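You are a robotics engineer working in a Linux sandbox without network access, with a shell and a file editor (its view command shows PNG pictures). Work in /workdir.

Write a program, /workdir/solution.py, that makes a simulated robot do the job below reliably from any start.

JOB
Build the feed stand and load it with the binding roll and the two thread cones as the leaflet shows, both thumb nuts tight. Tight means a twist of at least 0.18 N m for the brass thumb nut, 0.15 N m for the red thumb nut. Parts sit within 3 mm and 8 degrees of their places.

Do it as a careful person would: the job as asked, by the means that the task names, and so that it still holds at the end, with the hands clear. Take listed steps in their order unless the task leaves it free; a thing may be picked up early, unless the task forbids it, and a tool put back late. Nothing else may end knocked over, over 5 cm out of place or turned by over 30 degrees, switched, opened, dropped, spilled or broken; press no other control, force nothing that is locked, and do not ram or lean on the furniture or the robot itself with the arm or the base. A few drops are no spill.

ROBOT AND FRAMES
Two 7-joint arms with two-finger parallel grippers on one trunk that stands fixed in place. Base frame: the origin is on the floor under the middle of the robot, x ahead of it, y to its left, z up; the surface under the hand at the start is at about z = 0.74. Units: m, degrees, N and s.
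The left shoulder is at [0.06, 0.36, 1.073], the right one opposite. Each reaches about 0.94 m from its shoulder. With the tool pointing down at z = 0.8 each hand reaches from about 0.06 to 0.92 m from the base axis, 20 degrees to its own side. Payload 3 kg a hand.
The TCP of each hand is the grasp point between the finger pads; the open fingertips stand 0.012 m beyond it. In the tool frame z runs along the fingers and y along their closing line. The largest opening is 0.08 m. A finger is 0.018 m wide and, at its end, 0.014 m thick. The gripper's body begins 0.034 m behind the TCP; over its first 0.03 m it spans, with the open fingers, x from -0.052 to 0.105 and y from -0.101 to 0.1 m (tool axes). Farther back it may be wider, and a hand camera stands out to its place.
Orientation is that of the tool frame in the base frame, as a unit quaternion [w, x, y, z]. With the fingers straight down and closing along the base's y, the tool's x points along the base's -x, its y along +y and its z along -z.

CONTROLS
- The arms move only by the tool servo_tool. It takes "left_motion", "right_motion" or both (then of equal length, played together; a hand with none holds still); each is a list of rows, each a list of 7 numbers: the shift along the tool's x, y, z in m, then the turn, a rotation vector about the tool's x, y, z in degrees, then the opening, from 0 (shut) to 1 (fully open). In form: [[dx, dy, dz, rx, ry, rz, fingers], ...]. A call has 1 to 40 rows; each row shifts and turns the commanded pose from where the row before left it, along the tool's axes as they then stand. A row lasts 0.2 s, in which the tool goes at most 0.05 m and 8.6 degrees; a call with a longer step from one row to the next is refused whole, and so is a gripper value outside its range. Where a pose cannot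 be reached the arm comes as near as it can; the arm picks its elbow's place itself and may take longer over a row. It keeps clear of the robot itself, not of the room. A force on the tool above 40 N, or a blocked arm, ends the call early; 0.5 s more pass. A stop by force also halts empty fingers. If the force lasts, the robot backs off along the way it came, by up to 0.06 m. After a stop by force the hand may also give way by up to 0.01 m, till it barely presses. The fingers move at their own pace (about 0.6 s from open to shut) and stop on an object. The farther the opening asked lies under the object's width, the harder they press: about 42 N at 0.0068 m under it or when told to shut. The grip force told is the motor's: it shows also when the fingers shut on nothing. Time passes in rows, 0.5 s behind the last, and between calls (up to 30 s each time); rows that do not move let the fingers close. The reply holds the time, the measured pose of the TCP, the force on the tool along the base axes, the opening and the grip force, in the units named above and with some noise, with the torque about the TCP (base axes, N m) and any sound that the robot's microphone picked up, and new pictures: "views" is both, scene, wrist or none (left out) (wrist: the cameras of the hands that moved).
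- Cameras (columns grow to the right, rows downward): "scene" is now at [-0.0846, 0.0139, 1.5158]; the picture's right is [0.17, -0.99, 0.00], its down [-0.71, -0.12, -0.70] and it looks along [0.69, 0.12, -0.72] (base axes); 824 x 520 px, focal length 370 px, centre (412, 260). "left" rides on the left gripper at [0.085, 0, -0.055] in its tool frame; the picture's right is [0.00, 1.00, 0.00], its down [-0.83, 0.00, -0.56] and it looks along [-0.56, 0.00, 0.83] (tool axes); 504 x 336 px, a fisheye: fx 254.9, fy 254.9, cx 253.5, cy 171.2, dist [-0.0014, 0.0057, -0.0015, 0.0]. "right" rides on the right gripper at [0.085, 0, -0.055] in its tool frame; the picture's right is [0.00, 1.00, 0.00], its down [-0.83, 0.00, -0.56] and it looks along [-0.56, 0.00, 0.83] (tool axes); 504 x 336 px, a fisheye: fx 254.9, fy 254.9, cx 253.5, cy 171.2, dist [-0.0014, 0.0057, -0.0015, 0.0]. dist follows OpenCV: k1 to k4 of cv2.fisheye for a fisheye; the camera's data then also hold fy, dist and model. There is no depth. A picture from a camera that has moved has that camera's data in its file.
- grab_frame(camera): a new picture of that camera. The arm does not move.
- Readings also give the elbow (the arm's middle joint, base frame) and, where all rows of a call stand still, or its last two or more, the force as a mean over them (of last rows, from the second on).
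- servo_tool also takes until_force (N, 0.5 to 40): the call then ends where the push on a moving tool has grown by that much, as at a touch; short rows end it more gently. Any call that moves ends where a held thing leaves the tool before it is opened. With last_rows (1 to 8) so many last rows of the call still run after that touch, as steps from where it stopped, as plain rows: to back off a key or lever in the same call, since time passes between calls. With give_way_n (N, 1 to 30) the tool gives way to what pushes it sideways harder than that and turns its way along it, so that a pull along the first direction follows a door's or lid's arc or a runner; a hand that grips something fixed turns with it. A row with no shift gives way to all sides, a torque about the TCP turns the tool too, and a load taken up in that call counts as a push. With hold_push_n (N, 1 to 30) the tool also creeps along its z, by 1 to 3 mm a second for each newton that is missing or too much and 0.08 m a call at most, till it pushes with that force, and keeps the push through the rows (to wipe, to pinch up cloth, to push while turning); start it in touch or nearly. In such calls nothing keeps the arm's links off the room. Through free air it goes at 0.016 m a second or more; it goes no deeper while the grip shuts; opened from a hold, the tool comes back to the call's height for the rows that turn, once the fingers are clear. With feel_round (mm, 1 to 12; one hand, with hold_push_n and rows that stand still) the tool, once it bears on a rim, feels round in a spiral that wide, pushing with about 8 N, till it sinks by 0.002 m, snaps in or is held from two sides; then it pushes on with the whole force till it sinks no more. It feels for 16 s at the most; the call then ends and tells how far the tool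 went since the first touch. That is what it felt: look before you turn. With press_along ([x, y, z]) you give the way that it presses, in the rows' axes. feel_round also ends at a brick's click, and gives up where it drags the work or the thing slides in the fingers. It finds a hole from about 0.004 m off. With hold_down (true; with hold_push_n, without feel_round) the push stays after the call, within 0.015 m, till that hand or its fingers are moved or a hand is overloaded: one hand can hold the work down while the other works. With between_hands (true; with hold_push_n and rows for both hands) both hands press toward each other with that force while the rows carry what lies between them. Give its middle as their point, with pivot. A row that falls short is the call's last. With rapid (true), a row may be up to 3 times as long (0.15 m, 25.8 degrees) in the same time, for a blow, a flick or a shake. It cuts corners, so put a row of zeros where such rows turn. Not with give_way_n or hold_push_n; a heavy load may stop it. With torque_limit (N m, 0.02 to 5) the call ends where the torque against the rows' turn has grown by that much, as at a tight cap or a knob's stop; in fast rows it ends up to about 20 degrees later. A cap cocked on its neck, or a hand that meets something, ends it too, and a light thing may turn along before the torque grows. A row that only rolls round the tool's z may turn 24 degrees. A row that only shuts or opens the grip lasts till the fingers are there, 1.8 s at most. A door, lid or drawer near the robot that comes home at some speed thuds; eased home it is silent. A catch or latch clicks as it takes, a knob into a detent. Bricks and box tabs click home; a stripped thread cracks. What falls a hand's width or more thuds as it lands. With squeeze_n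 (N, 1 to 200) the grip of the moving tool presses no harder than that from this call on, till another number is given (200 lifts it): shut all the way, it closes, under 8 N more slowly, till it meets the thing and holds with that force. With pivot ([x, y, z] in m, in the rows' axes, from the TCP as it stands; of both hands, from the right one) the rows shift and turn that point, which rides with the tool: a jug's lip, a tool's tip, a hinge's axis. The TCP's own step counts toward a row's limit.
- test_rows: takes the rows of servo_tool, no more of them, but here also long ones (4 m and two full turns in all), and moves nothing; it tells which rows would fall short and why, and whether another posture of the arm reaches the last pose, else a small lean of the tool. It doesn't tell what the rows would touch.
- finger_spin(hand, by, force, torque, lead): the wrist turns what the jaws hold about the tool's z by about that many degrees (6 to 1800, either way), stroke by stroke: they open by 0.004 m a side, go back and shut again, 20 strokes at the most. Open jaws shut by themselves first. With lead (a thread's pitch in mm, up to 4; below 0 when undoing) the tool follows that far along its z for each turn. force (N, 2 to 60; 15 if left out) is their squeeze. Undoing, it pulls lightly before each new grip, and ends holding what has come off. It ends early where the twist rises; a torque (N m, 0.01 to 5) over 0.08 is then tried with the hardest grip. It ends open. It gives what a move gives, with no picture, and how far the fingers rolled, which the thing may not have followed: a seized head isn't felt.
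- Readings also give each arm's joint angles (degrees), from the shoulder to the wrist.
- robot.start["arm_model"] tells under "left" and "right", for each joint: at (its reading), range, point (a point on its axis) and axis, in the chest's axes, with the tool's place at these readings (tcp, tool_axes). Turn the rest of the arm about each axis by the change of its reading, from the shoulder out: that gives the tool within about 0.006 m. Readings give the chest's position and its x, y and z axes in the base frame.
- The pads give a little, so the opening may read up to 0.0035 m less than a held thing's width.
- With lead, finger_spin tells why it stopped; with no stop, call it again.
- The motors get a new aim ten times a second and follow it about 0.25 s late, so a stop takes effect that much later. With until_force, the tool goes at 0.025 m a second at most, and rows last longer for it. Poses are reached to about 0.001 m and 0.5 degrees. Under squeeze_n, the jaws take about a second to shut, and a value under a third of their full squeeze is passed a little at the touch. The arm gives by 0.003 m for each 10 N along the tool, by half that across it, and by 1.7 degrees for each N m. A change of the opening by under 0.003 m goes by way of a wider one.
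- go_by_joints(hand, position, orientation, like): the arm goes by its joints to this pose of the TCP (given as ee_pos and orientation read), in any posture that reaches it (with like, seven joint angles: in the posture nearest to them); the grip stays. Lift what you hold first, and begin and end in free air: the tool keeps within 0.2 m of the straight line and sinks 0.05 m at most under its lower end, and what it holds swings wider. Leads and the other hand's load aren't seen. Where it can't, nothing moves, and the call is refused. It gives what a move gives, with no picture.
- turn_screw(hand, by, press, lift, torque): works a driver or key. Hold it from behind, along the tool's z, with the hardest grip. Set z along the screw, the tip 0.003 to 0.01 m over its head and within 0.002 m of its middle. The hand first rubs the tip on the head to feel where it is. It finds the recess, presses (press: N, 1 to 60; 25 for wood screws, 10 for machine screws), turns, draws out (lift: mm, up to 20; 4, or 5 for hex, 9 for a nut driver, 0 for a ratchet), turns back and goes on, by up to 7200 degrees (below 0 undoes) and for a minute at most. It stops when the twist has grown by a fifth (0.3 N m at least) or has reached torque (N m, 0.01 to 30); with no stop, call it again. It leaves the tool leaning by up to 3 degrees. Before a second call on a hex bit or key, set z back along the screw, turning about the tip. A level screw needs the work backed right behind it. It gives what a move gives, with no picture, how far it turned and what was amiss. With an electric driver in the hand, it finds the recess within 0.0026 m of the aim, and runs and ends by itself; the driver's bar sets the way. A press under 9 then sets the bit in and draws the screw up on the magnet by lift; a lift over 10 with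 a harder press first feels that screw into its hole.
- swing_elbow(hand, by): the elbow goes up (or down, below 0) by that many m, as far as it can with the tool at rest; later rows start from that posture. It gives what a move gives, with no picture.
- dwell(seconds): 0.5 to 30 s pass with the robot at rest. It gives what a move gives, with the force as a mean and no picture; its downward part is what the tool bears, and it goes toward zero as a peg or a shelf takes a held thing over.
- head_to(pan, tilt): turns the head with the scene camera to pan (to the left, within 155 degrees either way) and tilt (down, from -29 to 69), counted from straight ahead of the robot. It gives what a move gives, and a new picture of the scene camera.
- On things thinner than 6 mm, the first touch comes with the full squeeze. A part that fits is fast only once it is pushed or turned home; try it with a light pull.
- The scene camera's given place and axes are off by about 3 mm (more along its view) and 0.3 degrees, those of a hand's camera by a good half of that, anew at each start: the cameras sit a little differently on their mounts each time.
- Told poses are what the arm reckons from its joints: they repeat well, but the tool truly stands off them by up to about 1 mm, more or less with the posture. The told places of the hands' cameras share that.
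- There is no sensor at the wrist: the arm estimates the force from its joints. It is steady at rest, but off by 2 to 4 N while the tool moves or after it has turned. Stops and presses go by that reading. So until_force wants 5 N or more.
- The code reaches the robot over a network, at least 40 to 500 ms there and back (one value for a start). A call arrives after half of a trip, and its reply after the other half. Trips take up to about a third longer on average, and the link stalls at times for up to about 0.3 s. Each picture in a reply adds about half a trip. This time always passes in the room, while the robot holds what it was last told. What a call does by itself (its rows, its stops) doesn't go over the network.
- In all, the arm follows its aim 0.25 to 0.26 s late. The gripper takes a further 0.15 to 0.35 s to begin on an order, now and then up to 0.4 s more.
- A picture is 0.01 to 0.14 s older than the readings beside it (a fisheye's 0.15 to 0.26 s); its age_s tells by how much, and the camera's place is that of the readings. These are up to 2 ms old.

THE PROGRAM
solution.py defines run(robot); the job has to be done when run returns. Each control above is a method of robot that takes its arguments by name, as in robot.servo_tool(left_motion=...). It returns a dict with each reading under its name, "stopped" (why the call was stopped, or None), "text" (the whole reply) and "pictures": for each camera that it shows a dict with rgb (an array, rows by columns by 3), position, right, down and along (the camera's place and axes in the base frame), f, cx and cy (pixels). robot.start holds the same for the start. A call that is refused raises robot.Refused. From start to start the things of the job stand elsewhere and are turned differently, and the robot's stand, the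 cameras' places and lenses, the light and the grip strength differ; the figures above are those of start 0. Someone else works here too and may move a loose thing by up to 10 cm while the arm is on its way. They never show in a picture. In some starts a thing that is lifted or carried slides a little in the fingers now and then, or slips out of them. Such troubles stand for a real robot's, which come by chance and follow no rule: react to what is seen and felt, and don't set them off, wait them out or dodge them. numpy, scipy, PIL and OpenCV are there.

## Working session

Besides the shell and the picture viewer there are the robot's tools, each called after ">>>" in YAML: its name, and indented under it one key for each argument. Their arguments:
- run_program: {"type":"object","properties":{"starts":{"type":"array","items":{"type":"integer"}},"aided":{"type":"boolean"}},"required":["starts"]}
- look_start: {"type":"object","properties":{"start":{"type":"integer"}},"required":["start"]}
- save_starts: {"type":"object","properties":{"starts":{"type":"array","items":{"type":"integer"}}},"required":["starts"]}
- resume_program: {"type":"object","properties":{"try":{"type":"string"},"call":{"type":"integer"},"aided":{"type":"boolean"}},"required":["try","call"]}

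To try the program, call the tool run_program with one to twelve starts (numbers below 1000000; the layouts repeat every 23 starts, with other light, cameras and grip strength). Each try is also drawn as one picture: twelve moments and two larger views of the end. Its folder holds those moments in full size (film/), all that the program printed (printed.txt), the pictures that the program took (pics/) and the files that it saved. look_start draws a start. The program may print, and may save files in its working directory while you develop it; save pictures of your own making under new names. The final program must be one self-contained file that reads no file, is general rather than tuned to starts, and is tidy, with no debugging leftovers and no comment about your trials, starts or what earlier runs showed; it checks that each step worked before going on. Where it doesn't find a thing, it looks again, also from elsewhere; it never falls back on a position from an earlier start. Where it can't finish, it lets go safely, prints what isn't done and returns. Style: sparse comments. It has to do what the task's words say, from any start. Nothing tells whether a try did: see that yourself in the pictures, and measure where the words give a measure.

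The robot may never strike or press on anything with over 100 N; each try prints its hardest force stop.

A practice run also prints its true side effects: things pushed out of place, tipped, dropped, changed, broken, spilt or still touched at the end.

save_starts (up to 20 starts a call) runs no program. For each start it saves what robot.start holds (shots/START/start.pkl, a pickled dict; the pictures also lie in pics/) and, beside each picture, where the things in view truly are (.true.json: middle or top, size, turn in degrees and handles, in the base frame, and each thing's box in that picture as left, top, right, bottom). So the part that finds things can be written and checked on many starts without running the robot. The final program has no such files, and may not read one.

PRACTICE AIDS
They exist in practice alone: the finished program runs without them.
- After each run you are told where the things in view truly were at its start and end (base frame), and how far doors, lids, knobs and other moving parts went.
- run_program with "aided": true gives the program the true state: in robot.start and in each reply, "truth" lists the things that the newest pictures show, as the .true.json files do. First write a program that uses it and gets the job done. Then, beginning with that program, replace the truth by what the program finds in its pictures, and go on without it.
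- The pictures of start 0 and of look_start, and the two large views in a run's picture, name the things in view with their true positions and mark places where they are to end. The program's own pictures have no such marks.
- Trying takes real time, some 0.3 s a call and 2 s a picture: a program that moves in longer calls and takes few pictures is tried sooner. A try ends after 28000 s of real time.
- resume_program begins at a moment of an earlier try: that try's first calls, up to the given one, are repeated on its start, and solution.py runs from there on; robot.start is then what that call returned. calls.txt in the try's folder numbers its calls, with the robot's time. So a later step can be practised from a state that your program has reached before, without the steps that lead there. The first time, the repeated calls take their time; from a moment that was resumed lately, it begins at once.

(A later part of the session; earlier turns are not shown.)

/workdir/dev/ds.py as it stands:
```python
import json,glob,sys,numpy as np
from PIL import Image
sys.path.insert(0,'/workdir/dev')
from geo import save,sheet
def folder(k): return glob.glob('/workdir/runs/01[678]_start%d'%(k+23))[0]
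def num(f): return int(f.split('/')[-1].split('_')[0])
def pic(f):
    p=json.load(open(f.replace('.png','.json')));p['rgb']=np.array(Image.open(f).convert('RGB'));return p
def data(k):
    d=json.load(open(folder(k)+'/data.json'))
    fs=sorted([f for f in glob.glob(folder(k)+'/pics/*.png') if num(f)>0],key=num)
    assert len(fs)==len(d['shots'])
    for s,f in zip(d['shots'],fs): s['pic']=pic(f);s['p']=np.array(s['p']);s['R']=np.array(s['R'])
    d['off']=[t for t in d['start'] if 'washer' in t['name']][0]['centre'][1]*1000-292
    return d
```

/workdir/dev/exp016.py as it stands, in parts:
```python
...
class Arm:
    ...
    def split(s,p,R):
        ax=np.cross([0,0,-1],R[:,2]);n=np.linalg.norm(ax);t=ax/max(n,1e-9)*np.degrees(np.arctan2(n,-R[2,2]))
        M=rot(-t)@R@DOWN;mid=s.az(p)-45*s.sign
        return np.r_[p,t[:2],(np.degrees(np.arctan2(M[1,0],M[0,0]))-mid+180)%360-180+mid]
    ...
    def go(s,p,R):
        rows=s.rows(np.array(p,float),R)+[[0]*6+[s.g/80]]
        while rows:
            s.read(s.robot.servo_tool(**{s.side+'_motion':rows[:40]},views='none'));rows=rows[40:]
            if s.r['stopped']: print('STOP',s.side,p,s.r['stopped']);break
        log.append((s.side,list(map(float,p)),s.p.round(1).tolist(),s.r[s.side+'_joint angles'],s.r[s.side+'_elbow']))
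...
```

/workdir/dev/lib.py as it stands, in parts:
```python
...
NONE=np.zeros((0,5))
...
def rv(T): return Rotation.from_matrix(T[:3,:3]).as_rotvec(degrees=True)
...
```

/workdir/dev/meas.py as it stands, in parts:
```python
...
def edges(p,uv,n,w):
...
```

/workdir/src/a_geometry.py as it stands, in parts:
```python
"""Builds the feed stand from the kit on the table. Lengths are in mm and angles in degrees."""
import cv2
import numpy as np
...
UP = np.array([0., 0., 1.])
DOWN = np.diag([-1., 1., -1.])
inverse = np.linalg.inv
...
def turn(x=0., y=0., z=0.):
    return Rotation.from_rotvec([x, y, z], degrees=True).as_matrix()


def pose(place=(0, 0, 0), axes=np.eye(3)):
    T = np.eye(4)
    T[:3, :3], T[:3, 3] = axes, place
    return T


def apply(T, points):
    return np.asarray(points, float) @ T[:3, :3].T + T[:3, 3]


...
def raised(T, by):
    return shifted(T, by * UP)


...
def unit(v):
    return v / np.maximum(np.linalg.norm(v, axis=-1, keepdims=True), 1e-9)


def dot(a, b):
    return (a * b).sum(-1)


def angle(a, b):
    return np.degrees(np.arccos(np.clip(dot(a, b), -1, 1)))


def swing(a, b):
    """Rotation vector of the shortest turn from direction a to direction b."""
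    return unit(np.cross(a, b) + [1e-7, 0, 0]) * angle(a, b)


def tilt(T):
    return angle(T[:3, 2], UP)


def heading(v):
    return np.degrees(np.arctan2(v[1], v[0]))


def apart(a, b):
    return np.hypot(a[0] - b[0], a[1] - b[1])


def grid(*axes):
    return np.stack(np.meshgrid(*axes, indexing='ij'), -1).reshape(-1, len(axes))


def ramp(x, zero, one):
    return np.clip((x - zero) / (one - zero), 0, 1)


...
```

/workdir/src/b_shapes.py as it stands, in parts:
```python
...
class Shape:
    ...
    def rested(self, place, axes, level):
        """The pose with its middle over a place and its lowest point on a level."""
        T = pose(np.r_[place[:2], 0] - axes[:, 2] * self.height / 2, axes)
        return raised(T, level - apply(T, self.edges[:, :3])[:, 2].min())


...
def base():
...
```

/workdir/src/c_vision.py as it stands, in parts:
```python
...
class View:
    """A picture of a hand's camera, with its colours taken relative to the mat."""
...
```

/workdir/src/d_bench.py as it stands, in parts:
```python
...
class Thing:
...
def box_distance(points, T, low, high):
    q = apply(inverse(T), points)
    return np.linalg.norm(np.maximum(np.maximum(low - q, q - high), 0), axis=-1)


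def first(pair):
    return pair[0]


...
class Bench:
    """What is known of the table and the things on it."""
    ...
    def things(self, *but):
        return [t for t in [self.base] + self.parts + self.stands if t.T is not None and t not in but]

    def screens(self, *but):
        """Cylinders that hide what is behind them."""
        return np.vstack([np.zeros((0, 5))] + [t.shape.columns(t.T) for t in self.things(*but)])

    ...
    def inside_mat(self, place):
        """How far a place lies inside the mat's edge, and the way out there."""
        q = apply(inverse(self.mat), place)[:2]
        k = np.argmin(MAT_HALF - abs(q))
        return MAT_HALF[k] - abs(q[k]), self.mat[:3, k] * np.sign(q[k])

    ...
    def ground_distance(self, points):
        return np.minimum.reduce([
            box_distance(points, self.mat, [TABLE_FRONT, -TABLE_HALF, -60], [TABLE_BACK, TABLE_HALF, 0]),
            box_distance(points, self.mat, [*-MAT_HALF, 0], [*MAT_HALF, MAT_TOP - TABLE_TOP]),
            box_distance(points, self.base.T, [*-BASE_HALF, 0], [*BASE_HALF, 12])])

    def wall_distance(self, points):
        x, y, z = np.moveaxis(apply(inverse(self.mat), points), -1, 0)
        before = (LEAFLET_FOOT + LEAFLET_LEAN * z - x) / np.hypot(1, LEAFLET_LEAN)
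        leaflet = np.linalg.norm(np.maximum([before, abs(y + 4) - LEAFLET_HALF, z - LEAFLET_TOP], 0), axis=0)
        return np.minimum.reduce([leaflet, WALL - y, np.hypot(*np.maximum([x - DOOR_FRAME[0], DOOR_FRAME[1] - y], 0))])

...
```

```bash
cd /workdir; cat > src/e_arm.py <<'EOF'

# ---------------------------------------------------------------- arms

class Trouble(Exception):
    """A step did not go as planned."""


def packed(low, high, radius):
    """Spheres that fill a box."""
    lines = [np.linspace(a + radius, b - radius, round((b - a - 2 * radius) / (1.4 * radius)) + 1) for a, b in zip(low, high)]
    return grid(*lines, [radius + 0.5])


HAND = np.vstack([packed((-22, -101, -54), (22, 101, -34), 10), packed((-28, -101, -106), (28, 101, -44), 22),
                  packed((-54, -19, -82), (-26, 19, -42), 12), packed((22, -21, -100), (108, 21, -40), 14),
                  grid([0], [0], [-140, -190, -240], [56])])


def hand_beads(opening):
    z = np.array([9.5, 4, -2, -9, -16, -23, -30])
    inner, outer = np.interp(z, [-34, -6], [12, 0]) + 2.5, np.interp(z, [-24, -6, 12], [29, 16, 14]) - 2.5
    finger = [(x, opening / 2 + y, h, 2.5) for h, *ys in zip(z, inner, outer) for y in ys for x in (-6.5, 0, 6.5)]
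    return np.vstack([finger, np.multiply(finger, [1, -1, 1, 1]), HAND])


def carried(tools, beads):
    places = beads[:, :3] @ tools[:, :3, :3].transpose(0, 2, 1) + tools[:, None, :3, 3]
    return np.dstack([places, np.broadcast_to(beads[:, 3], places.shape[:2])])


def tool_at(place, yaw=0.):
    return pose(place, turn(z=yaw) @ DOWN)


class Arm:
    def __init__(self, robot, side):
        self.robot, self.side, self.sign = robot, side, 1 if side == 'left' else -1
        self.shoulder = np.array([60, 360 * self.sign, 1073.])
        self.rest = tool_at((430, 380 * self.sign, 1100))
        self.mount, self.mat_colour = np.eye(4), None
        self.held = self.hold = None
        self.read(robot.start)
        self.opening = self.width

    def read(self, reply):
        self.reply, self.width = reply, 1000 * reply[self.side + '_opening']
        axes = Rotation.from_quat(np.roll(reply[self.side + '_orientation'], -1)).as_matrix()
        self.tool = pose(1000 * np.array(reply[self.side + '_ee_pos']), axes)
        self.force = np.array(reply[self.side + '_ft_force'])
        if self.held:
            self.held.T = self.tool @ self.hold

    def posture(self, tools):
        """With the elbow up: wrist, direction of the forearm, roll of the last joint, and a cost of the reach."""
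        along = tools[:, :3, 2]
        knuckle = tools[:, :3, 3] - 210 * along
        forearm = unit(unit(knuckle - self.shoulder) - 0.4 * UP)
        for _ in range(3):
            ahead = unit(forearm - dot(forearm, along)[:, None] * along)
            wrist = knuckle - 88 * ahead
            line, stretch = unit(wrist - self.shoulder), np.linalg.norm(wrist - self.shoulder, axis=1)
            droop = 0.211 + np.arccos(np.clip((stretch ** 2 + 393 ** 2 - 327 ** 2) / (2 * stretch * 393), -1, 1))[:, None]
            forearm = np.cos(droop) * line + np.sin(droop) * unit(line * line[:, 2:] - UP)
        roll = -np.degrees(np.arctan2(dot(ahead, tools[:, :3, 1]), -dot(ahead, tools[:, :3, 0])))
        roll = (roll + 45 * self.sign + 180) % 360 - 180
        bend, twist = angle(forearm, along), angle(unit(np.cross(forearm, along)), unit(np.cross(UP, forearm)))
        cost = ramp(stretch, 675, 705) + ramp(bend, 30, 14) + ramp(twist, 20, 75) + ramp(abs(roll), 100, 145) / 2
        within = (stretch < 705) & (bend > 14) & (twist < 75) & (abs(roll) < 145)
        return wrist, forearm, roll - 45 * self.sign, np.where(within, cost, np.inf)

    def beads(self, tools, opening):
        """Spheres round the hand, wrist and forearm at each of these poses."""
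        wrist, forearm, _, _ = self.posture(tools)
        inward = self.sign * unit(np.cross(forearm, UP))
        links = [np.c_[wrist - back * forearm + aside * inward, np.full(len(tools), 68)]
                 for back, aside in grid([0, 70, 140, 210], [0, 68])]
        return np.hstack([carried(tools, hand_beads(opening)), np.stack(links, 1)])

    def coordinates(self, T):
        """Place, lean and yaw, with the yaw counted within the range of the last joint."""
        lean = swing(-UP, T[:3, 2])
        yaw = heading((turn(*-lean) @ T[:3, :3] @ DOWN)[:, 0])
        near = heading(T[:3, 3] - self.shoulder) + self.posture(T[None])[2][0]
        return np.r_[T[:3, 3], lean[:2], (yaw - near + 180) % 360 - 180 + near]

    def line(self, start, end, step=45.):
        a, b = self.coordinates(start), self.coordinates(end)
        count = int(max(np.linalg.norm((b - a)[:3]) / step, np.linalg.norm((b - a)[3:]) / 8)) + 1
        return [pose(q[:3], turn(*q[3:5]) @ turn(z=q[5]) @ DOWN) for q in np.linspace(a, b, count + 1)[1:]]

    def follow(self, poses, views='none', **options):
        """Runs through the poses, one row each. Tells whether it got to the end without a stop."""
        while poses:
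            part, poses = poses[:40], poses[40:]
            changes = [inverse(a) @ b for a, b in zip([self.tool] + part, part)]
            rows = [[*map(float, c[:3, 3] / 1000), *map(float, Rotation.from_matrix(c[:3, :3]).as_rotvec(degrees=True)),
                     float(np.clip(self.opening / 80, 0, 1))] for c in changes]
            self.read(self.robot.servo_tool(**{self.side + '_motion': rows}, views='none' if poses else views, **options))
            log('follow', self, part, options)
            if self.reply['stopped']:
                return False
        return True

    def move(self, *ends, step=45., look=False):
        """Goes through free air, and takes a picture at the end if asked to."""
        poses = []
        for start, end in zip((self.tool,) + ends, ends):
            poses += self.line(start, end, step) + [end]
        if not self.follow(poses + poses[-1:] * 2 * look, 'wrist' if look else 'none'):
            raise Trouble(f'the {self.side} arm was stopped: {self.reply["stopped"]}')
        if np.linalg.norm(self.tool[:3, 3] - ends[-1][:3, 3]) > 8:
            raise Trouble(f'the {self.side} arm fell short')
        return self.view(self.reply) if look else None

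    def feel(self, end, step, force):
        """Goes slowly toward a pose until it touches something. Tells how much of the way is left."""
        self.follow(self.line(self.tool, end, step), until_force=force)
        return np.linalg.norm(self.tool[:3, 3] - end[:3, 3])

    def fingers(self, opening, **options):
        self.opening = opening
        self.follow([self.tool] * 3, **options)

    def view(self, reply):
        view = View(reply['pictures'][self.side], self.tool, self.width, self.mount, self.mat_colour)
        self.mat_colour = view.mat_colour
        log('view', self, view)
        return view
EOF
cat > src/f_plan.py <<'EOF'

# ---------------------------------------------------------------- planning

# Width between the fingers, squeeze, and grips: height on the part and how far it lies beyond the grasp point.
GRASPS = {
    'washer': (50, 15, [(2, 6), (3, 10.5)]), 'pad': (50.6, 12, [(4, 5), (5, 9.5)]), 'plate': (60, 20, [(4, 5), (5, 9.5)]),
    'white flange': (38, 25, [(9, 8), (11.5, 8.5)]), 'yellow flange': (30, 25, [(10, 6.5), (13, 8)]),
    'roller': (16, 20, [(19, 2)]), 'spring': (16, 12, [(8, 6)]), 'roll': (30, 40, [(25, 0)]),
    'brass nut': (31, 20, [(7, 8), (10, 9.5)]), 'red nut': (25, 20, [(6, 8), (8, 10)]),
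    'pin': (8, 25, [(70, 0), (50, 9.5)]), 'mast': (12, 40, [(158, 0), (120, 6)]), 'guide': (20, 25, [(19, 2)]),
    'holder': (29, 20, [(33, 0), (28, 4)]), 'red cone': (37, 25, [(80, 0), (62, 0)]), 'black cone': (37, 25, [(80, 0), (62, 0)]),
}
PITCHES = (0, 10, 18, 26, 35, 45, 60, 75, 90)
FINGER_ROOM, HOVER, ROLL_WALL, ROLL_ASIDE = 11, 50, 33, 14

Grip = namedtuple('Grip', 'tool width cost')
Plan = namedtuple('Plan', 'cost arm thing grip tool goal')
NO_PLAN = Plan(np.inf, *[None] * 5)


class Goal:
    """A place for a part, given in the frame of its host. The part meets its post `entry` above that place."""

    def __init__(self, host, offset, entry=0., kind='post'):
        self.host, self.offset, self.entry, self.kind = host, offset, entry, kind

    @property
    def T(self):
        return self.host.T @ self.offset if self.host else self.offset


def spins(thing):
    """The turns about its own axis that leave a part as it is."""
    step = {'guide': 360, 'mast': 90}.get(thing.name, 10)
    return np.array([pose(axes=turn(z=a)) for a in range(0, 360, step)])


def grips(thing):
    width, _, heights = GRASPS[thing.name]
    lying, found = 60 < tilt(thing.T) < 120, []
    for rank, (height, beyond) in enumerate(heights):
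        for pitch, yaw in grid(sorted({*PITCHES, *np.negative(PITCHES)}), [0, 180] if thing.name == 'guide' else [0]):
            for aside in (-ROLL_WALL, ROLL_WALL) if thing.name == 'roll' else [0]:
                tool = pose(UP * height, turn(z=yaw) @ turn(y=pitch) @ DOWN) @ pose((0, aside, -beyond))
                if abs(pitch) >= 35 if lying else abs(pitch) <= 45:
                    found.append(Grip(tool, width, 0.3 * rank + abs(pitch) / 20 + 0.3 * (pitch != 0)))
    if lying and thing.shape.height < 60:
        found.append(Grip(pose(UP * thing.shape.height / 2, turn(x=90)) @ pose((0, 0, -4)), thing.shape.height, 3))
    return sorted(found, key=lambda grip: grip.cost)


def way_out(thing):
    return thing.T[:3, 2] if tilt(thing.T) < 60 else UP


def backed(tools, by):
    tools = tools.copy()
    tools[:, :3, 3] += by
    return tools


def crowding(gaps, least, enough):
    return np.where(gaps < least, np.inf, 3 * ramp(gaps, enough, least) ** 2)


class Planner:
    """Chooses arms, grips and ways that are in reach and touch nothing."""

    def __init__(self, bench, arms):
        self.bench, self.arms = bench, arms

    def gaps(self, beads, *but):
        walls = (self.bench.wall_distance(beads[..., :3]) - beads[..., 3]).min(-1)
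        return np.minimum(self.bench.room(beads, self.bench.things(*but)), walls - 8)

    def ground(self, beads):
        return (self.bench.ground_distance(beads[..., :3]) - beads[..., 3]).min(-1)

    def strain(self, arm, tools, opening, *but):
        """The cost of being at these poses."""
        beads = arm.beads(tools, opening)
        return arm.posture(tools)[3] + crowding(self.gaps(beads, *but), 2.5, 12) + crowding(self.ground(beads), 1.5, 3)

    def picking(self, arm, thing, grip, *but):
        """The cost and tool pose of the best way to take a thing with this grip."""
        tools, opening = thing.T @ spins(thing) @ grip.tool, grip.width + FINGER_ROOM
        costs = arm.posture(tools)[3]
        for back in (0, 12, 28, 50, 80):
            left = np.flatnonzero(costs < np.inf)
            if len(left):
                poses = backed(tools[left], back * way_out(thing))
                costs[left] = np.maximum(costs[left], self.strain(arm, poses, opening, thing, *but))
                if thing.name != 'roll':
                    costs[left[self.bench.room(arm.beads(poses, opening), [thing]) < 1.2]] = np.inf
        return grip.cost + costs.min(), tools[costs.argmin()]

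    def placing(self, arm, thing, tool, width, goal):
        """The cost, the part's pose from the goal, and the height to let go at, for a tool posed so on the part."""
        turns = spins(thing)
        if goal.kind == 'hub':
            turns = np.vstack([turns @ pose((side * ROLL_ASIDE, 0, 0)) for side in (-1, 1)])
        if goal.kind == 'lying':
            turns = np.array([inverse(goal.T) @ pose(goal.T[:3, 3], turn(z=a) @ goal.T[:3, :3]) for a in (-30, 0, 30)])[:, None] @ turns
            turns = turns.reshape(-1, 4, 4)
        tools, opening = goal.T @ turns @ tool, width + FINGER_ROOM
        costs, heights = arm.posture(tools)[3], np.zeros(len(tools))
        if goal.kind == 'thread' and angle(tool[:3, 2], -UP) > 3:
            return np.inf, None, 0
        left = np.flatnonzero(costs < np.inf)
        while len(left):
            beads = arm.beads(backed(tools[left], heights[left, None] * UP), opening)
            short = np.maximum(2 - self.gaps(beads, thing), 1 - self.ground(beads))
            left, short = left[short > 0], short[short > 0]
            heights[left] += np.maximum(short, 1.5)
            costs[heights > max(goal.entry - 10, 0)] = np.inf
            left = left[costs[left] < np.inf]
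        for back in (9, 25, 50, goal.entry + HOVER):
            left = np.flatnonzero(costs < np.inf)
            if len(left):
                poses = backed(tools[left], np.minimum(heights[left, None] + back, goal.entry + HOVER) * UP)
                costs[left] = np.maximum(costs[left], self.strain(arm, poses, opening, thing))
        if goal.kind == 'hub':
            costs += self.strain(arm, goal.T @ np.array([pusher(T[:3, 3], 60) for T in turns]), 60, thing)
        costs += heights / 30
        return costs.min(), turns[costs.argmin()], heights[costs.argmin()]

    def direct(self, thing, goal, picks, limit=np.inf):
        """The best plan that takes a thing to a goal in one go. picks keeps what was worked out for taking it."""
        best = NO_PLAN._replace(cost=limit)
        for k, grip in enumerate(grips(thing)):
            for arm in self.arms:
                if grip.cost < best.cost - 0.3:
                    if (arm, k) not in picks:
                        picks[arm, k] = self.picking(arm, thing, grip)
                    cost, tool = picks[arm, k]
                    if cost < best.cost:
                        cost += self.placing(arm, thing, grip.tool, grip.width, goal)[0]
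                    if cost < best.cost:
                        best = Plan(cost, arm, thing, grip, tool, goal)
        return best if best.arm else NO_PLAN

    def spots(self, thing, toward):
        """Free places on the mat for a part, the best first."""
        bench = self.bench
        places = apply(bench.mat, grid(np.arange(-140, 101, 10), np.arange(-400, 401, 10), [MAT_TOP - TABLE_TOP]))
        columns = bench.screens(thing)
        room = (np.linalg.norm(places[:, None, :2] - columns[:, :2], axis=2) - columns[:, 2]).min(1)
        room = np.minimum(room, box_distance(places, bench.base.T, [*-BASE_HALF, 0], [*BASE_HALF, 12])) - thing.shape.radius
        edge = np.array([bench.inside_mat(place)[0] for place in places]) - thing.shape.radius
        costs = crowding(room, 15, 50) + crowding(edge, 3, 20) + apart(places.T, toward) / 150
        for _ in range(5):
            if costs.min() < np.inf:
                place = places[costs.argmin()]
                yield place, crowding(room[costs.argmin()], 15, 50)
                costs[apart(places.T, place) < 70] = np.inf

    def onward(self, thing, T, goal, depth):
        """What it would cost to bring a thing to its goal from another pose."""
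        before = thing.T, thing.standing
        thing.T, thing.standing = T, False
        cost = self.plan(thing, goal, depth).cost
        thing.T, thing.standing = before
        return cost

    def plan(self, thing, goal, depth=2):
        """The next move for a part: to its goal, or to a place from where it is easier to handle."""
        picks = {}
        best = self.direct(thing, goal, picks)
        detour = 8 if thing.name in ('pin', 'mast', 'guide', 'spring') else 2.5
        if depth and best.cost > detour + 0.5:
            for place, cost in self.spots(thing, goal.T[:3, 3]):
                best = min(best, self.by_way_of(thing, Goal(None, pose(place, self.bench.mat[:3, :3]), kind='mat'), goal,
                                                picks, detour + cost, best.cost, 0), key=first)
        if depth > 1 and best.cost > 12 and tilt(thing.T) > 60:
            for place, cost in self.spots(thing, thing.middle - [200, 0, 0]):
                for yaw in (0, 90, -90):
                    T = thing.shape.rested(place, turn(z=yaw) @ turn(y=90 + thing.shape.taper), MAT_TOP)
                    best = min(best, self.by_way_of(thing, Goal(None, T, kind='lying'), goal, picks, detour + cost,
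                                                    best.cost, 1), key=first)
                if best.arm:
                    break
        return best

    def by_way_of(self, thing, stop, goal, picks, extra, limit, depth):
        plan = self.direct(thing, stop, picks, limit - extra)
        return plan._replace(cost=plan.cost + extra + self.onward(thing, stop.T, goal, depth)) if plan.arm else plan

    def route(self, arm, end, opening):
        """The lowest arch to a pose that keeps clear of all that is known, and over any loose part."""
        start, best = arm.tool, (-np.inf, None)
        load = arm.held and np.c_[apply(arm.hold, arm.held.shape.edges[::5, :3]), np.ones(len(arm.held.shape.edges[::5]))]
        near = apart(start[:3, 3], end[:3, 3]) < 40
        for height in np.arange(min(start[2, 3], end[2, 3]) - 30 * near, 1120, 15):
            corners = [raised(T, height - T[2, 3]) for T in (start, end) if height > T[2, 3] + 1] + [end]
            poses = np.array([start] + sum([arm.line(a, b, 20) for a, b in zip([start] + corners, corners)], []))
            beads = arm.beads(poses, opening)
            if arm.held:
                beads = np.hstack([beads, carried(poses, load)])
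            away = np.minimum(*[apart(poses[:, :3, 3].T, T[:3, 3]) for T in (start, end)])
            if (beads[away > 30, :, 2] < 855).any() or np.isinf(arm.posture(poses)[3][away > 30]).any():
                continue
            gaps = self.gaps(beads, arm.held)
            spare = (gaps - np.minimum(min(gaps[0], gaps[-1], 20) - 1 + away, 20)).min()
            best = max(best, (spare, corners), key=first)
            if spare >= 0:
                break
        if best[0] < -14:
            raise Trouble(f'no clear way for the {arm.side} arm')
        return best[1]


def pusher(aside, distance):
    """The open hand, from the top of the hub, behind a roll that lies so far aside."""
    return tool_at(distance * unit(aside * [1, 1, 0]) + UP * 16, heading(aside) + 180)
EOF
sed -i 's/^import cv2$/from collections import namedtuple\n\nimport cv2/' src/a_geometry.py; head -8 src/a_geometry.py
cat >> dev/lib.py <<'EOF'
def log(*a,**k): pass
def bench_of(k):
    b=Bench();b.base.T,b.mat,P=pickle.load(open('/workdir/dev/found%d.pkl'%k,'rb'))
    for t,(T,st) in zip(b.parts,P): t.T,t.standing=T,st
    return b
EOF
cat > dev/t19.py <<'EOF'
from lib import *
import time
class Fake:
    start={s+k:v for s,y in (('left',.38),('right',-.38)) for k,v in (('_opening',.08),('_orientation',[0,0,1,0]),('_ee_pos',[.43,y,1.1]),('_ft_force',[0,0,0]))}
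def goals(b):
    on=lambda at,z,e,kind='post': Goal(b.base,pose((*at,z)),e-z,kind)
    yield 'roller',on(ROLLER_PIN,12,47)
    yield 'washer',on(SPINDLE,12,86)
    yield 'white flange',on(SPINDLE,16,86)
    yield 'roll',on(SPINDLE,31,86,'hub')
    yield 'yellow flange',on(SPINDLE,44,86)
    yield 'spring',on(SPINDLE,61,86)
    yield 'brass nut',on(SPINDLE,78.3,78.3,'thread')
    for s in SOCKETS: yield 'pin',on(s,12,29.6)
    for n,z in (('plate',30),('pad',33),('holder',41)):
        for s in SOCKETS: yield n,on(s,z,96)
    yield 'black cone',on(SOCKETS[0],41,96)
    yield 'red cone',on(SOCKETS[1],41,96)
    yield 'mast',on(MAST_SOCKET,12,42)
    yield 'guide',on(MAST_SOCKET,161,180)
    yield 'red nut',on(MAST_SOCKET,183,183,'thread')
for k in map(int,sys.argv[1:]):
    b=bench_of(k);arms=[Arm(Fake,s) for s in ('left','right')];P=Planner(b,arms);t0=time.time();out=[]
    for name,goal in goals(b):
        for it in range(4):
            cands=[t for t in b.parts if t.name==name and not t.seated]
            plan=min([P.plan(t,goal) for t in cands],key=first)
            if not plan.arm:
                out.append('**%s NONE**'%name);t=cands[0];t.T=goal.T;t.seated=True;t.standing=False;break
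            t=plan.thing;c,turns,h=P.placing(plan.arm,t,plan.grip.tool,plan.grip.width,plan.goal)
            pitch=angle(plan.grip.tool[:3,2],-UP)
            if plan.cost>2.5 or plan.goal is not goal or len(sys.argv)==2: out.append('%s:%s%s c%.1f p%d h%d'%(name,plan.arm.side[0],'' if plan.goal is goal else '>'+plan.goal.kind+str(plan.goal.T[:2,3].round().astype(int).tolist()),plan.cost,pitch,h))
            if t.standing: b.stands.append(Thing(STANDS[t.name],t.T));t.standing=False
            t.T=plan.goal.T@turns
            if plan.goal is goal:
                t.seated=True
                if name=='roll': t.T=raised(goal.T,-12)
                break
    print(k,'%ds'%(time.time()-t0),' | '.join(out),flush=True)
EOF
cd dev; OMP_NUM_THREADS=1 python t19.py 6
```

```text
"""Builds the feed stand from the kit on the table. Lengths are in mm and angles in degrees."""
from collections import namedtuple

import cv2
import numpy as np
from scipy.spatial.transform import Rotation

UP = np.array([0., 0., 1.])
6 12s roller:l c0.5 p0 h0 | washer:l c1.2 p0 h35 | white flange:l c0.8 p0 h22 | roll:l c1.8 p0 h43 | yellow flange:l c0.6 p0 h0 | spring:l c0.3 p0 h0 | brass nut:l c0.6 p0 h0 | pin:r c0.0 p0 h0 | pin:r c0.1 p0 h0 | plate:r c1.6 p0 h26 | plate:r c1.7 p9 h24 | pad:r c0.8 p0 h22 | pad:r c1.0 p0 h23 | holder:r c1.5 p17 h0 | holder:r c2.3 p25 h0 | black cone:r c0.0 p0 h0 | red cone:r c0.0 p0 h0 | mast:r c0.8 p9 h0 | guide:l c2.4 p25 h0 | red nut:r>mat[676, -290] c5.8 p45 h0 | red nut:r c0.3 p0 h0
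```

```bash
cd /workdir; python - <<'EOF'
p='src/f_plan.py';s=open(p).read()
s=s.replace("""        left = np.flatnonzero(costs < np.inf)
        while len(left):
            beads = arm.beads(backed(tools[left], heights[left, None] * UP), opening)
            short = np.maximum(2 - self.gaps(beads, thing), 1 - self.ground(beads))""",
"""        left, but = np.flatnonzero(costs < np.inf), [thing] + [self.bench.base] * (goal.kind == 'hub')
        while len(left):
            beads = arm.beads(backed(tools[left], heights[left, None] * UP), opening)
            short = np.maximum(2 - self.gaps(beads, *but), 1 - self.ground(beads))""")
s=s.replace("self.strain(arm, poses, opening, thing))\n        if goal.kind == 'hub'","self.strain(arm, poses, opening, *but))\n        if goal.kind == 'hub'")
open(p,'w').write(s)
EOF
cd dev; export OMP_NUM_THREADS=1; python t19.py $(seq 0 11) > /tmp/a 2>&1 & python t19.py $(seq 12 22) > /tmp/b 2>&1; wait; cat /tmp/a /tmp/b
```

```text
0 8s brass nut:l>mat[746, 360] c4.9 p17 h0 | holder:r c5.8 p59 h0 | **black cone NONE**
1 6s yellow flange:l c2.6 p17 h0
2 5s **red nut NONE**
3 10s brass nut:l>mat[746, 410] c5.0 p34 h0 | plate:r c3.0 p9 h24 | **holder NONE** | red nut:r>mat[676, -120] c3.7 p0 h0
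4 8s **holder NONE**
5 7s 
6 9s red nut:r>mat[676, -290] c5.8 p45 h0
7 8s brass nut:l>mat[746, 360] c4.7 p17 h0 | **holder NONE** | black cone:r c2.7 p25 h0
8 8s white flange:l c3.5 p34 h14 | brass nut:l>mat[746, 360] c5.3 p25 h0 | holder:r c4.6 p25 h0
9 7s red nut:r>mat[676, -240] c5.2 p17 h0
10 6s **red cone NONE**
11 9s 
12 10s **holder NONE**
13 8s yellow flange:l c3.5 p25 h0 | **holder NONE** | **red nut NONE**
14 8s brass nut:l>mat[816, 370] c4.1 p9 h0
15 6s **holder NONE**
16 8s black cone:r c3.9 p34 h0 | red nut:r>mat[676, -120] c3.7 p0 h0
17 6s brass nut:l>mat[736, 360] c4.4 p17 h0 | **black cone NONE**
18 7s **holder NONE**
19 10s brass nut:l>mat[676, 440] c5.5 p34 h0 | red nut:r>mat[676, -120] c4.5 p0 h0
20 6s **holder NONE**
21 7s **holder NONE**
22 7s **holder NONE**
```

```bash
cd /workdir/dev; cat > t20.py <<'EOF'
from lib import *
class Fake:
    start={s+k:v for s,y in (('left',.38),('right',-.38)) for k,v in (('_opening',.08),('_orientation',[0,0,1,0]),('_ee_pos',[.43,y,1.1]),('_ft_force',[0,0,0]))}
for arg in sys.argv[1:]:
    k,i=map(int,arg.split(':'))
    b=bench_of(k);arms=[Arm(Fake,s) for s in ('left','right')];P=Planner(b,arms);t=b.parts[i];arm=arms[1]
    print('==',k,t.name,t.T[:3,3].round(),t.T[:3,2].round(2))
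    for g in grips(t):
        tools=t.T@spins(t)@g.tool;c=arm.posture(tools)[3];ok=c<np.inf
        if not ok.any(): continue
        beads=arm.beads(tools[ok],g.width+11)
        G={o.name+str(j):b.room(beads,[o]) for j,o in enumerate(b.things(t))}
        G['wall']=(b.wall_distance(beads[...,:3])-beads[...,3]).min(-1)-8;G['ground']=P.ground(beads)+1;G['self']=b.room(beads,[t])+1
        M=np.array(list(G.values()));j=M.min(0).argmax();o=M[:,j].argsort()[:2]
        if M[:,j].min()>-12: print(' p%d h%d'%(angle(g.tool[:3,2],-UP),g.tool[2,3]),ok.sum(),[(list(G)[q],round(M[q,j],1)) for q in o],'pick %.1f'%P.picking(arm,t,g)[0])
EOF
OMP_NUM_THREADS=1 python t20.py 3:14 4:13 13:13 0:10 7:14 10:3 12:14 15:14 18:14 | sed 's/np.float64//g'
```

```text
== 3 holder [ 907. -144.  741.] [-0. -0.  1.]
 p34 h33 1 [('wall', (-8.0)), ('plate8', (-3.6))] pick inf
 p34 h33 1 [('wall', (-8.0)), ('self', (4.9))] pick inf
 p34 h31 2 [('wall', (-7.1)), ('ground', (-3.3))] pick inf
 p34 h31 1 [('wall', (-7.1)), ('self', (4.4))] pick inf
== 4 holder [ 928. -147.  742.] [-0. -0.  1.]
== 13 holder [ 894. -202.  748.] [ 0.41 -0.02  0.91]
== 0 black cone [ 922. -359.  740.] [0. 0. 1.]
== 7 holder [ 933. -266.  740.] [ 0. -0.  1.]
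== 10 red cone [ 940. -354.  741.] [0. 0. 1.]
 p34 h80 3 [('mast9', (-8.4)), ('self', (5.4))] pick inf
 p34 h80 2 [('mast9', (-8.4)), ('self', (5.4))] pick inf
 p45 h80 4 [('mast9', (-0.1)), ('self', (5.4))] pick inf
 p45 h80 2 [('mast9', (-7.0)), ('self', (5.4))] pick inf
 p45 h62 2 [('plate8', (-7.9)), ('mast9', (-0.1))] pick inf
 p45 h62 1 [('mast9', (-7.0)), ('self', (3.3))] pick inf
== 12 holder [ 938. -363.  741.] [-0. -0.  1.]
== 15 holder [ 934. -392.  758.] [-0.91  0.41 -0.11]
 p75 h33 2 [('ground', (-1.5)), ('mast10', (2.2))] pick inf
 p75 h33 4 [('ground', (-1.9)), ('mast10', (-0.1))] pick inf
 p75 h29 2 [('ground', (-1.5)), ('mast10', (4.6))] pick inf
 p75 h29 4 [('ground', (-1.5)), ('mast10', (2.7))] pick inf
== 18 holder [ 902. -352.  759.] [ 0.99 -0.12 -0.11]
```

```bash
cd /workdir; cat > /tmp/exp.py <<'EOF'

import json
def log(*a): pass
def run(robot):
    A=Arm(robot,'right');out=[]
    az=-22
    def P(rho,z,t,d,yaw):
        return pose(A.shoulder*[1,1,0]+turn(z=az)@[rho,0,z],turn(z=az)@turn(z=d)@turn(y=-t)@turn(z=-d)@turn(z=yaw)@DOWN)
    A.move(P(550,1100,0,0,0));A.move(P(650,900,0,0,180))
    for q in [(850,800,35,0,180),(875,780,40,0,180),(880,780,45,0,180),(886,780,45,0,180),(890,780,49,0,180),(894,780,49,0,180),(898,780,49,0,180),(880,780,45,0,110),(880,780,55,0,180),(860,780,45,20,180),(860,780,45,-20,160),(840,800,45,40,180),(840,800,45,-40,140),(820,800,30,60,180),(820,800,30,-60,120),
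              (650,850,0,0,90),(600,790,45,90,90),(600,790,60,90,90),(650,850,0,0,90),(600,790,45,-90,90),(600,790,60,-90,90),(650,850,0,0,90),(600,790,45,0,180),(600,790,60,0,180),(520,790,45,0,180),(600,790,45,-40,140),(650,850,0,0,90),(600,790,45,180,0),(600,790,60,180,0),(550,790,75,180,0),(650,850,0,0,90),(600,790,45,40,40),(650,850,0,0,90),(600,790,45,135,-45),(650,850,0,0,90)]:
        T=P(*q)
        ps=A.line(A.tool,T)
        ok=A.follow(ps+[T]*2)
        out.append(dict(q=q,T=T.tolist(),got=A.tool.tolist(),j=A.reply['right_joint angles'],e=A.reply['right_elbow'],ok=ok,t=A.reply['time_s'],text=A.reply['text'][-300:]))
    json.dump(dict(out=out,model=robot.start['arm_model']),open('data.json','w'),default=str)
EOF
cat src/a_geometry.py src/b_shapes.py src/c_vision.py src/e_arm.py /tmp/exp.py > solution.py
```

```text
(no output)
```

>>> run_program:
  starts: [4]
  aided: true

```text
start 4: the program ran to its end; ended at 89 s after 39 calls; force stops 0; side effects: none; picture: runs/019_start4/film.png
truly, at the start (base frame, m): red felt washer middle [0.72, 0.342, 0.763], turned -90.0 degrees; white reel flange middle [0.8, 0.472, 0.759], turned -90.0 degrees; small binding roll middle [0.82, 0.348, 0.764], turned -90.0 degrees; yellow reel flange middle [0.63, 0.522, 0.76], turned 142.0 degrees; brake spring middle [0.653, 0.372, 0.769], turned -90.0 degrees; green guide roller middle [0.593, 0.345, 0.776], turned -90.0 degrees; spool pin middle [0.593, -0.105, 0.794], turned -90.0 degrees; spool plate middle [0.835, -0.118, 0.765], turned -90.0 degrees; orange foam pad middle [0.747, -0.118, 0.765], turned -90.0 degrees; cone holder middle [0.928, -0.145, 0.76], turned 105.0 degrees; small black thread cone middle [0.661, -0.359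, 0.785], turned 105.0 degrees; spool pin middle [0.593, -0.157, 0.794], turned -90.0 degrees; spool plate middle [0.835, -0.206, 0.765], turned -90.0 degrees; orange foam pad middle [0.747, -0.206, 0.765], turned -90.0 degrees; cone holder middle [0.563, -0.209, 0.772], turned 61.0 degrees; small red thread cone middle [0.761, -0.359, 0.785], turned 80.0 degrees
truly, at the end (base frame, m): red felt washer middle [0.72, 0.342, 0.763], turned -90.0 degrees; white reel flange middle [0.8, 0.472, 0.759], turned -90.0 degrees; small binding roll middle [0.82, 0.348, 0.764], turned -90.0 degrees; yellow reel flange middle [0.63, 0.522, 0.76], turned 142.0 degrees; brake spring middle [0.653, 0.372, 0.769], turned -90.0 degrees; green guide roller middle [0.593, 0.345, 0.776], turned -90.0 degrees; spool pin middle [0.593, -0.105, 0.794], turned -90.0 degrees; spool plate middle [0.835, -0.118, 0.765], turned -90.0 degrees; orange foam pad middle [0.747, -0.118, 0.765], turned -90.0 degrees; cone holder middle [0.928, -0.145, 0.76], turned 105.0 degrees; small black thread cone middle [0.661, -0.359, 0.785], turned 105.0 degrees; spool pin middle [0.593, -0.157, 0.794], turned -90.0 degrees; spool plate middle [0.835, -0.206, 0.765], turned -90.0 degrees; orange foam pad middle [0.747, -0.206, 0.765], turned -90.0 degrees; cone holder middle [0.563, -0.209, 0.772], turned 61.0 degrees; small red thread cone middle [0.761, -0.359, 0.785], turned 80.0 degrees
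```

```bash
cd /workdir/dev; cat > t21.py <<'EOF'
from lib import *
class Fake:
    start={s+k:v for s,y in (('left',.38),('right',-.38)) for k,v in (('_opening',.08),('_orientation',[0,0,1,0]),('_ee_pos',[.43,y,1.1]),('_ft_force',[0,0,0]))}
D=json.load(open('/workdir/runs/019_start4/data.json'));A=Arm(Fake,'right')
M=D['model']['right']
if len(sys.argv)>1: print(M)
def fk(j):
    T=np.eye(4);out=[]
    for q,J in zip(j,M['joints']):
        p=1000*np.array(J['point'])+[0,0,1073];a=np.array(J['axis'])
        out.append((apply(T,p),T[:3,:3]@a))
        R=turn(*(a*(q-J['at'])));T=T@pose(p-R@p,R)
    return out
for o in D['out']:
    if o['q']==[650,850,0,0,90]: continue
    T,G=np.array(o['T']),np.array(o['got']);w,f,r,c=A.posture(G[None]);F=fk(o['j'])
    wc=F[5][0]+F[5][1]*dot(F[5][1],F[4][0]-F[5][0])
    print(o['q'],'err',(G-T)[:3,3].round(0),round(np.linalg.norm(rv(inverse(T)@G)),1),'j',np.round(o['j']).astype(int),'roll %d'%r[0],'st %d'%np.linalg.norm(wc-A.shoulder),'dw',(wc-w[0]).round().astype(int),'df %d'%min(angle(F[4][1],f[0]),angle(-F[4][1],f[0])),'ax6',F[5][1].round(1))
EOF
python t21.py 1 2>&1 | cut -c1-1500
```

```text
{'at': [10.03, 15.35, 4.59, 108.36, -1.46, 56.36, 15.22], 'range': [[-164.0, 164.0], [-99.0, 99.0], [-164.0, 164.0], [6.0, 174.0], [-164.0, 164.0], [-33.0, 179.0], [-209.0, 119.0]], 'point': [[0.06, -0.36, 0.0], [0.06, -0.36, 0.0], [0.1424, -0.3454, 0.3047], [0.2193, -0.3251, 0.283], [0.5723, -0.231, 0.1388], [0.5723, -0.231, 0.1388], [0.6572, -0.2078, 0.0318]], 'axis': [[0.0, 0.0, 1.0], [-0.1741, 0.9847, 0.0], [0.2606, 0.0461, 0.9643], [-0.2496, 0.9681, 0.0212], [0.803, 0.2191, -0.5542], [-0.2633, 0.9647, 0.0], [-0.0003, -0.0001, -1.0]], 'slides': [False, False, False, False, False, False, False], 'tcp': [0.6571, -0.2078, -0.0682], 'tool_axes':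 [[-1.0, -0.0008, 0.0003], [-0.0008, 1.0, -0.0001], [-0.0003, -0.0001, -1.0]]}
Traceback (most recent call last):
  File "/workdir/dev/t21.py", line 16, in <module>
    T,G=np.array(o['T']),np.array(o['got']);w,f,r,c=A.posture(G[None]);F=fk(o['j'])
                                                                         ~~^^^^^^^^
  File "/workdir/dev/t21.py", line 9, in fk
    for q,J in zip(j,M['joints']):
                     ~^^^^^^^^^^
KeyError: 'joints'
```

```bash
cd /workdir/dev; python - <<'EOF'
s=open('t21.py').read()
s=s.replace("""    for q,J in zip(j,M['joints']):
        p=1000*np.array(J['point'])+[0,0,1073];a=np.array(J['axis'])""","""    for q,at,p,a in zip(j,M['at'],M['point'],M['axis']):
        p=1000*np.array(p)+[0,0,1073];a=np.array(a)""").replace("J['at']","at")
open('t21.py','w').write(s)
EOF
python t21.py 2>&1 | cut -c1-250
```

```text
[850, 800, 35, 0, 180] err [ 1. -0.  1.] 0.4 j [ -24   67    3   66   -5   12 -177] roll 180 st 677 dw [-1 -6 -3] df 1 ax6 [ 0.3  0.9 -0. ]
[875, 780, 40, 0, 180] err [0. 0. 1.] 0.4 j [ -23   77    2   53   -6   11 -177] roll 179 st 701 dw [ 0 -5 -2] df 1 ax6 [ 0.3  0.9 -0. ]
[880, 780, 45, 0, 180] err [-1.  0.  0.] 0.5 j [ -24   79    2   52   -6    4 -177] roll 179 st 702 dw [ 0 -6 -3] df 1 ax6 [ 0.3  0.9 -0. ]
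[886, 780, 45, 0, 180] err [ 1. -1. -1.] 0.4 j [ -23   82    2   46   -6    7 -176] roll 178 st 709 dw [ 1 -4 -2] df 1 ax6 [ 0.3  0.9 -0.1]
[890, 780, 49, 0, 180] err [0. 0. 0.] 0.2 j [ -23   84    2   43   -6    3 -176] roll 179 st 711 dw [ 0 -5 -2] df 1 ax6 [ 0.3  0.9 -0.1]
[894, 780, 49, 0, 180] err [-0. -0.  0.] 0.5 j [ -23   87    1   39   -6    5 -176] roll 177 st 715 dw [ 1 -3 -2] df 1 ax6 [ 0.3  0.9 -0.1]
[898, 780, 49, 0, 180] err [-1.  0. -0.] 0.4 j [ -23   93    4   28   -5   11 -179] roll 182 st 719 dw [ 0 -7 -3] df 4 ax6 [ 0.4  0.9 -0. ]
[880, 780, 45, 0, 110] err [ 1. -0. -0.] 0.3 j [ -17   80   -7   49   22    6 -124] roll 109 st 705 dw [12 18  0] df 2 ax6 [0.5 0.8 0.2]
[880, 780, 55, 0, 180] err [-0.  0.  0.] 0.1 j [ -23   83   -1   50  -13   -8 -167] roll 180 st 704 dw [ -4 -20   0] df 2 ax6 [ 0.2  1.  -0.2]
[860, 780, 45, 20, 180] err [ 0. -1.  0.] 0.4 j [ -42   79   32   61  -17    6 -188] roll 222 st 687 dw [-26 -36 -30] df 11 ax6 [0.4 0.9 0.3]
[860, 780, 45, -20, 160] err [-0.  0. -0.] 0.1 j [  -7   76  -25   62   -7    6 -136] roll 117 st 686 dw [  1  23 -18] df 10 ax6 [ 0.1  0.9 -0.5]
[840, 800, 45, 40, 180] err [ 1.  0. -1.] 5.4 j [-10  70 -26  61  88  42 119] roll -123 st 687 dw [7 2 2] df 11 ax6 [0.7 0.1 0.7]
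[840, 800, 45, -40, 140] err [-0. -0. -0.] 0.4 j [   9   78  -46   67   12   19 -122] roll 88 st 676 dw [ -4  36 -37] df 19 ax6 [ 0.2  0.8 -0.6]
[820, 800, 30, 60, 180] err [-0. -0.  0.] 0.5 j [ -34   69   14   56   19   46 -200] roll 206 st 697 dw [-4 -4 -8] df 5 ax6 [0.6 0.7 0.5]
[820, 800, 30, -60, 120] err [ 0. -0.  0.] 0.4 j [   0   73  -34   56    4   45 -109] roll 93 st 695 dw [  1  19 -15] df 12 ax6 [ 0.2  0.9 -0.5]
[600, 790, 45, 90, 90] err [-1.  0.  1.] 0.2 j [ -26   41   -7  105   58   62 -142] roll 139 st 560 dw [4 2 0] df 3 ax6 [0.9 0.1 0.4]
[600, 790, 60, 90, 90] err [ 0.  0. -0.] 0.1 j [ -34   47   -3   99   63   74 -146] roll 144 st 580 dw [3 3 0] df 1 ax6 [ 0.9 -0.1  0.5]
[600, 790, 45, -90, 90] err [ 0. -1.  0.] 0.2 j [ 34  58 -50 109  -3  42 -70] roll 40 st 544 dw [-15  31 -27] df 28 ax6 [-0.1  0.7 -0.7]
[600, 790, 60, -90, 90] err [-0. -0. -0.] 0.1 j [ 40  68 -54 104  -7  51 -63] roll 34 st 564 dw [-21  23 -30] df 33 ax6 [-0.3  0.6 -0.8]
[600, 790, 45, 0, 180] err [-0. -0. -1.] 0.3 j [  7  38 -26 116 162  17  34] roll 0 st 513 dw [ 10  49 -13] df 9 ax6 [ 0.1 -0.9  0.4]
[600, 790, 60, 0, 180] err [ 0.  1. -0.] 5.6 j [ 44  63 -58 124 164  37  68] roll 0 st 477 dw [  2  85 -46] df 36 ax6 [ 0.4 -0.6  0.8]
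[520, 790, 45, 0, 180] err [-0. -1. -0.] 0.3 j [ 49  53 -58 136 154  34  70] roll 0 st 420 dw [ -4  91 -42] df 33 ax6 [ 0.5 -0.6  0.7]
[600, 790, 45, -40, 140] err [-1.  0.  0.] 0.4 j [ 30  61 -44  99 158 -13  94] roll 45 st 581 dw [111 112 -50] df 23 ax6 [ 0.4 -0.6  0.7]
[600, 790, 45, 180, 0] err [17. -8. 25.] 122.0 j [ -4  51 -14  82 164 -33  87] roll 73 st 637 dw [168  37  19] df 20 ax6 [-0.  -0.9  0.4]
[600, 790, 60, 180, 0] err [17. -7. 25.] 124.8 j [ -4  51 -13  82 164 -33  87] roll 73 st 638 dw [169  35  19] df 21 ax6 [-0.  -0.9  0.4]
[550, 790, 75, 180, 0] err [ 62. -25.  24.] 129.1 j [ -5  50 -13  82 164 -33  87] roll 73 st 636 dw [169  33  21] df 21 ax6 [-0.  -0.9  0.4]
[600, 790, 45, 40, 40] err [ 2. -4.  3.] 15.9 j [-68  56  46  98 165 -13 117] roll 138 st 585 dw [  46 -130    9] df 27 ax6 [-0.4 -0.8 -0.4]
[600, 790, 45, 135, -45] err [19. -9. 28.] 129.7 j [-48  53  32  82 163 -32 115] roll 105 st 637 dw [ 121 -105   39] df 27 ax6 [-0.3 -0.9 -0.2]
```

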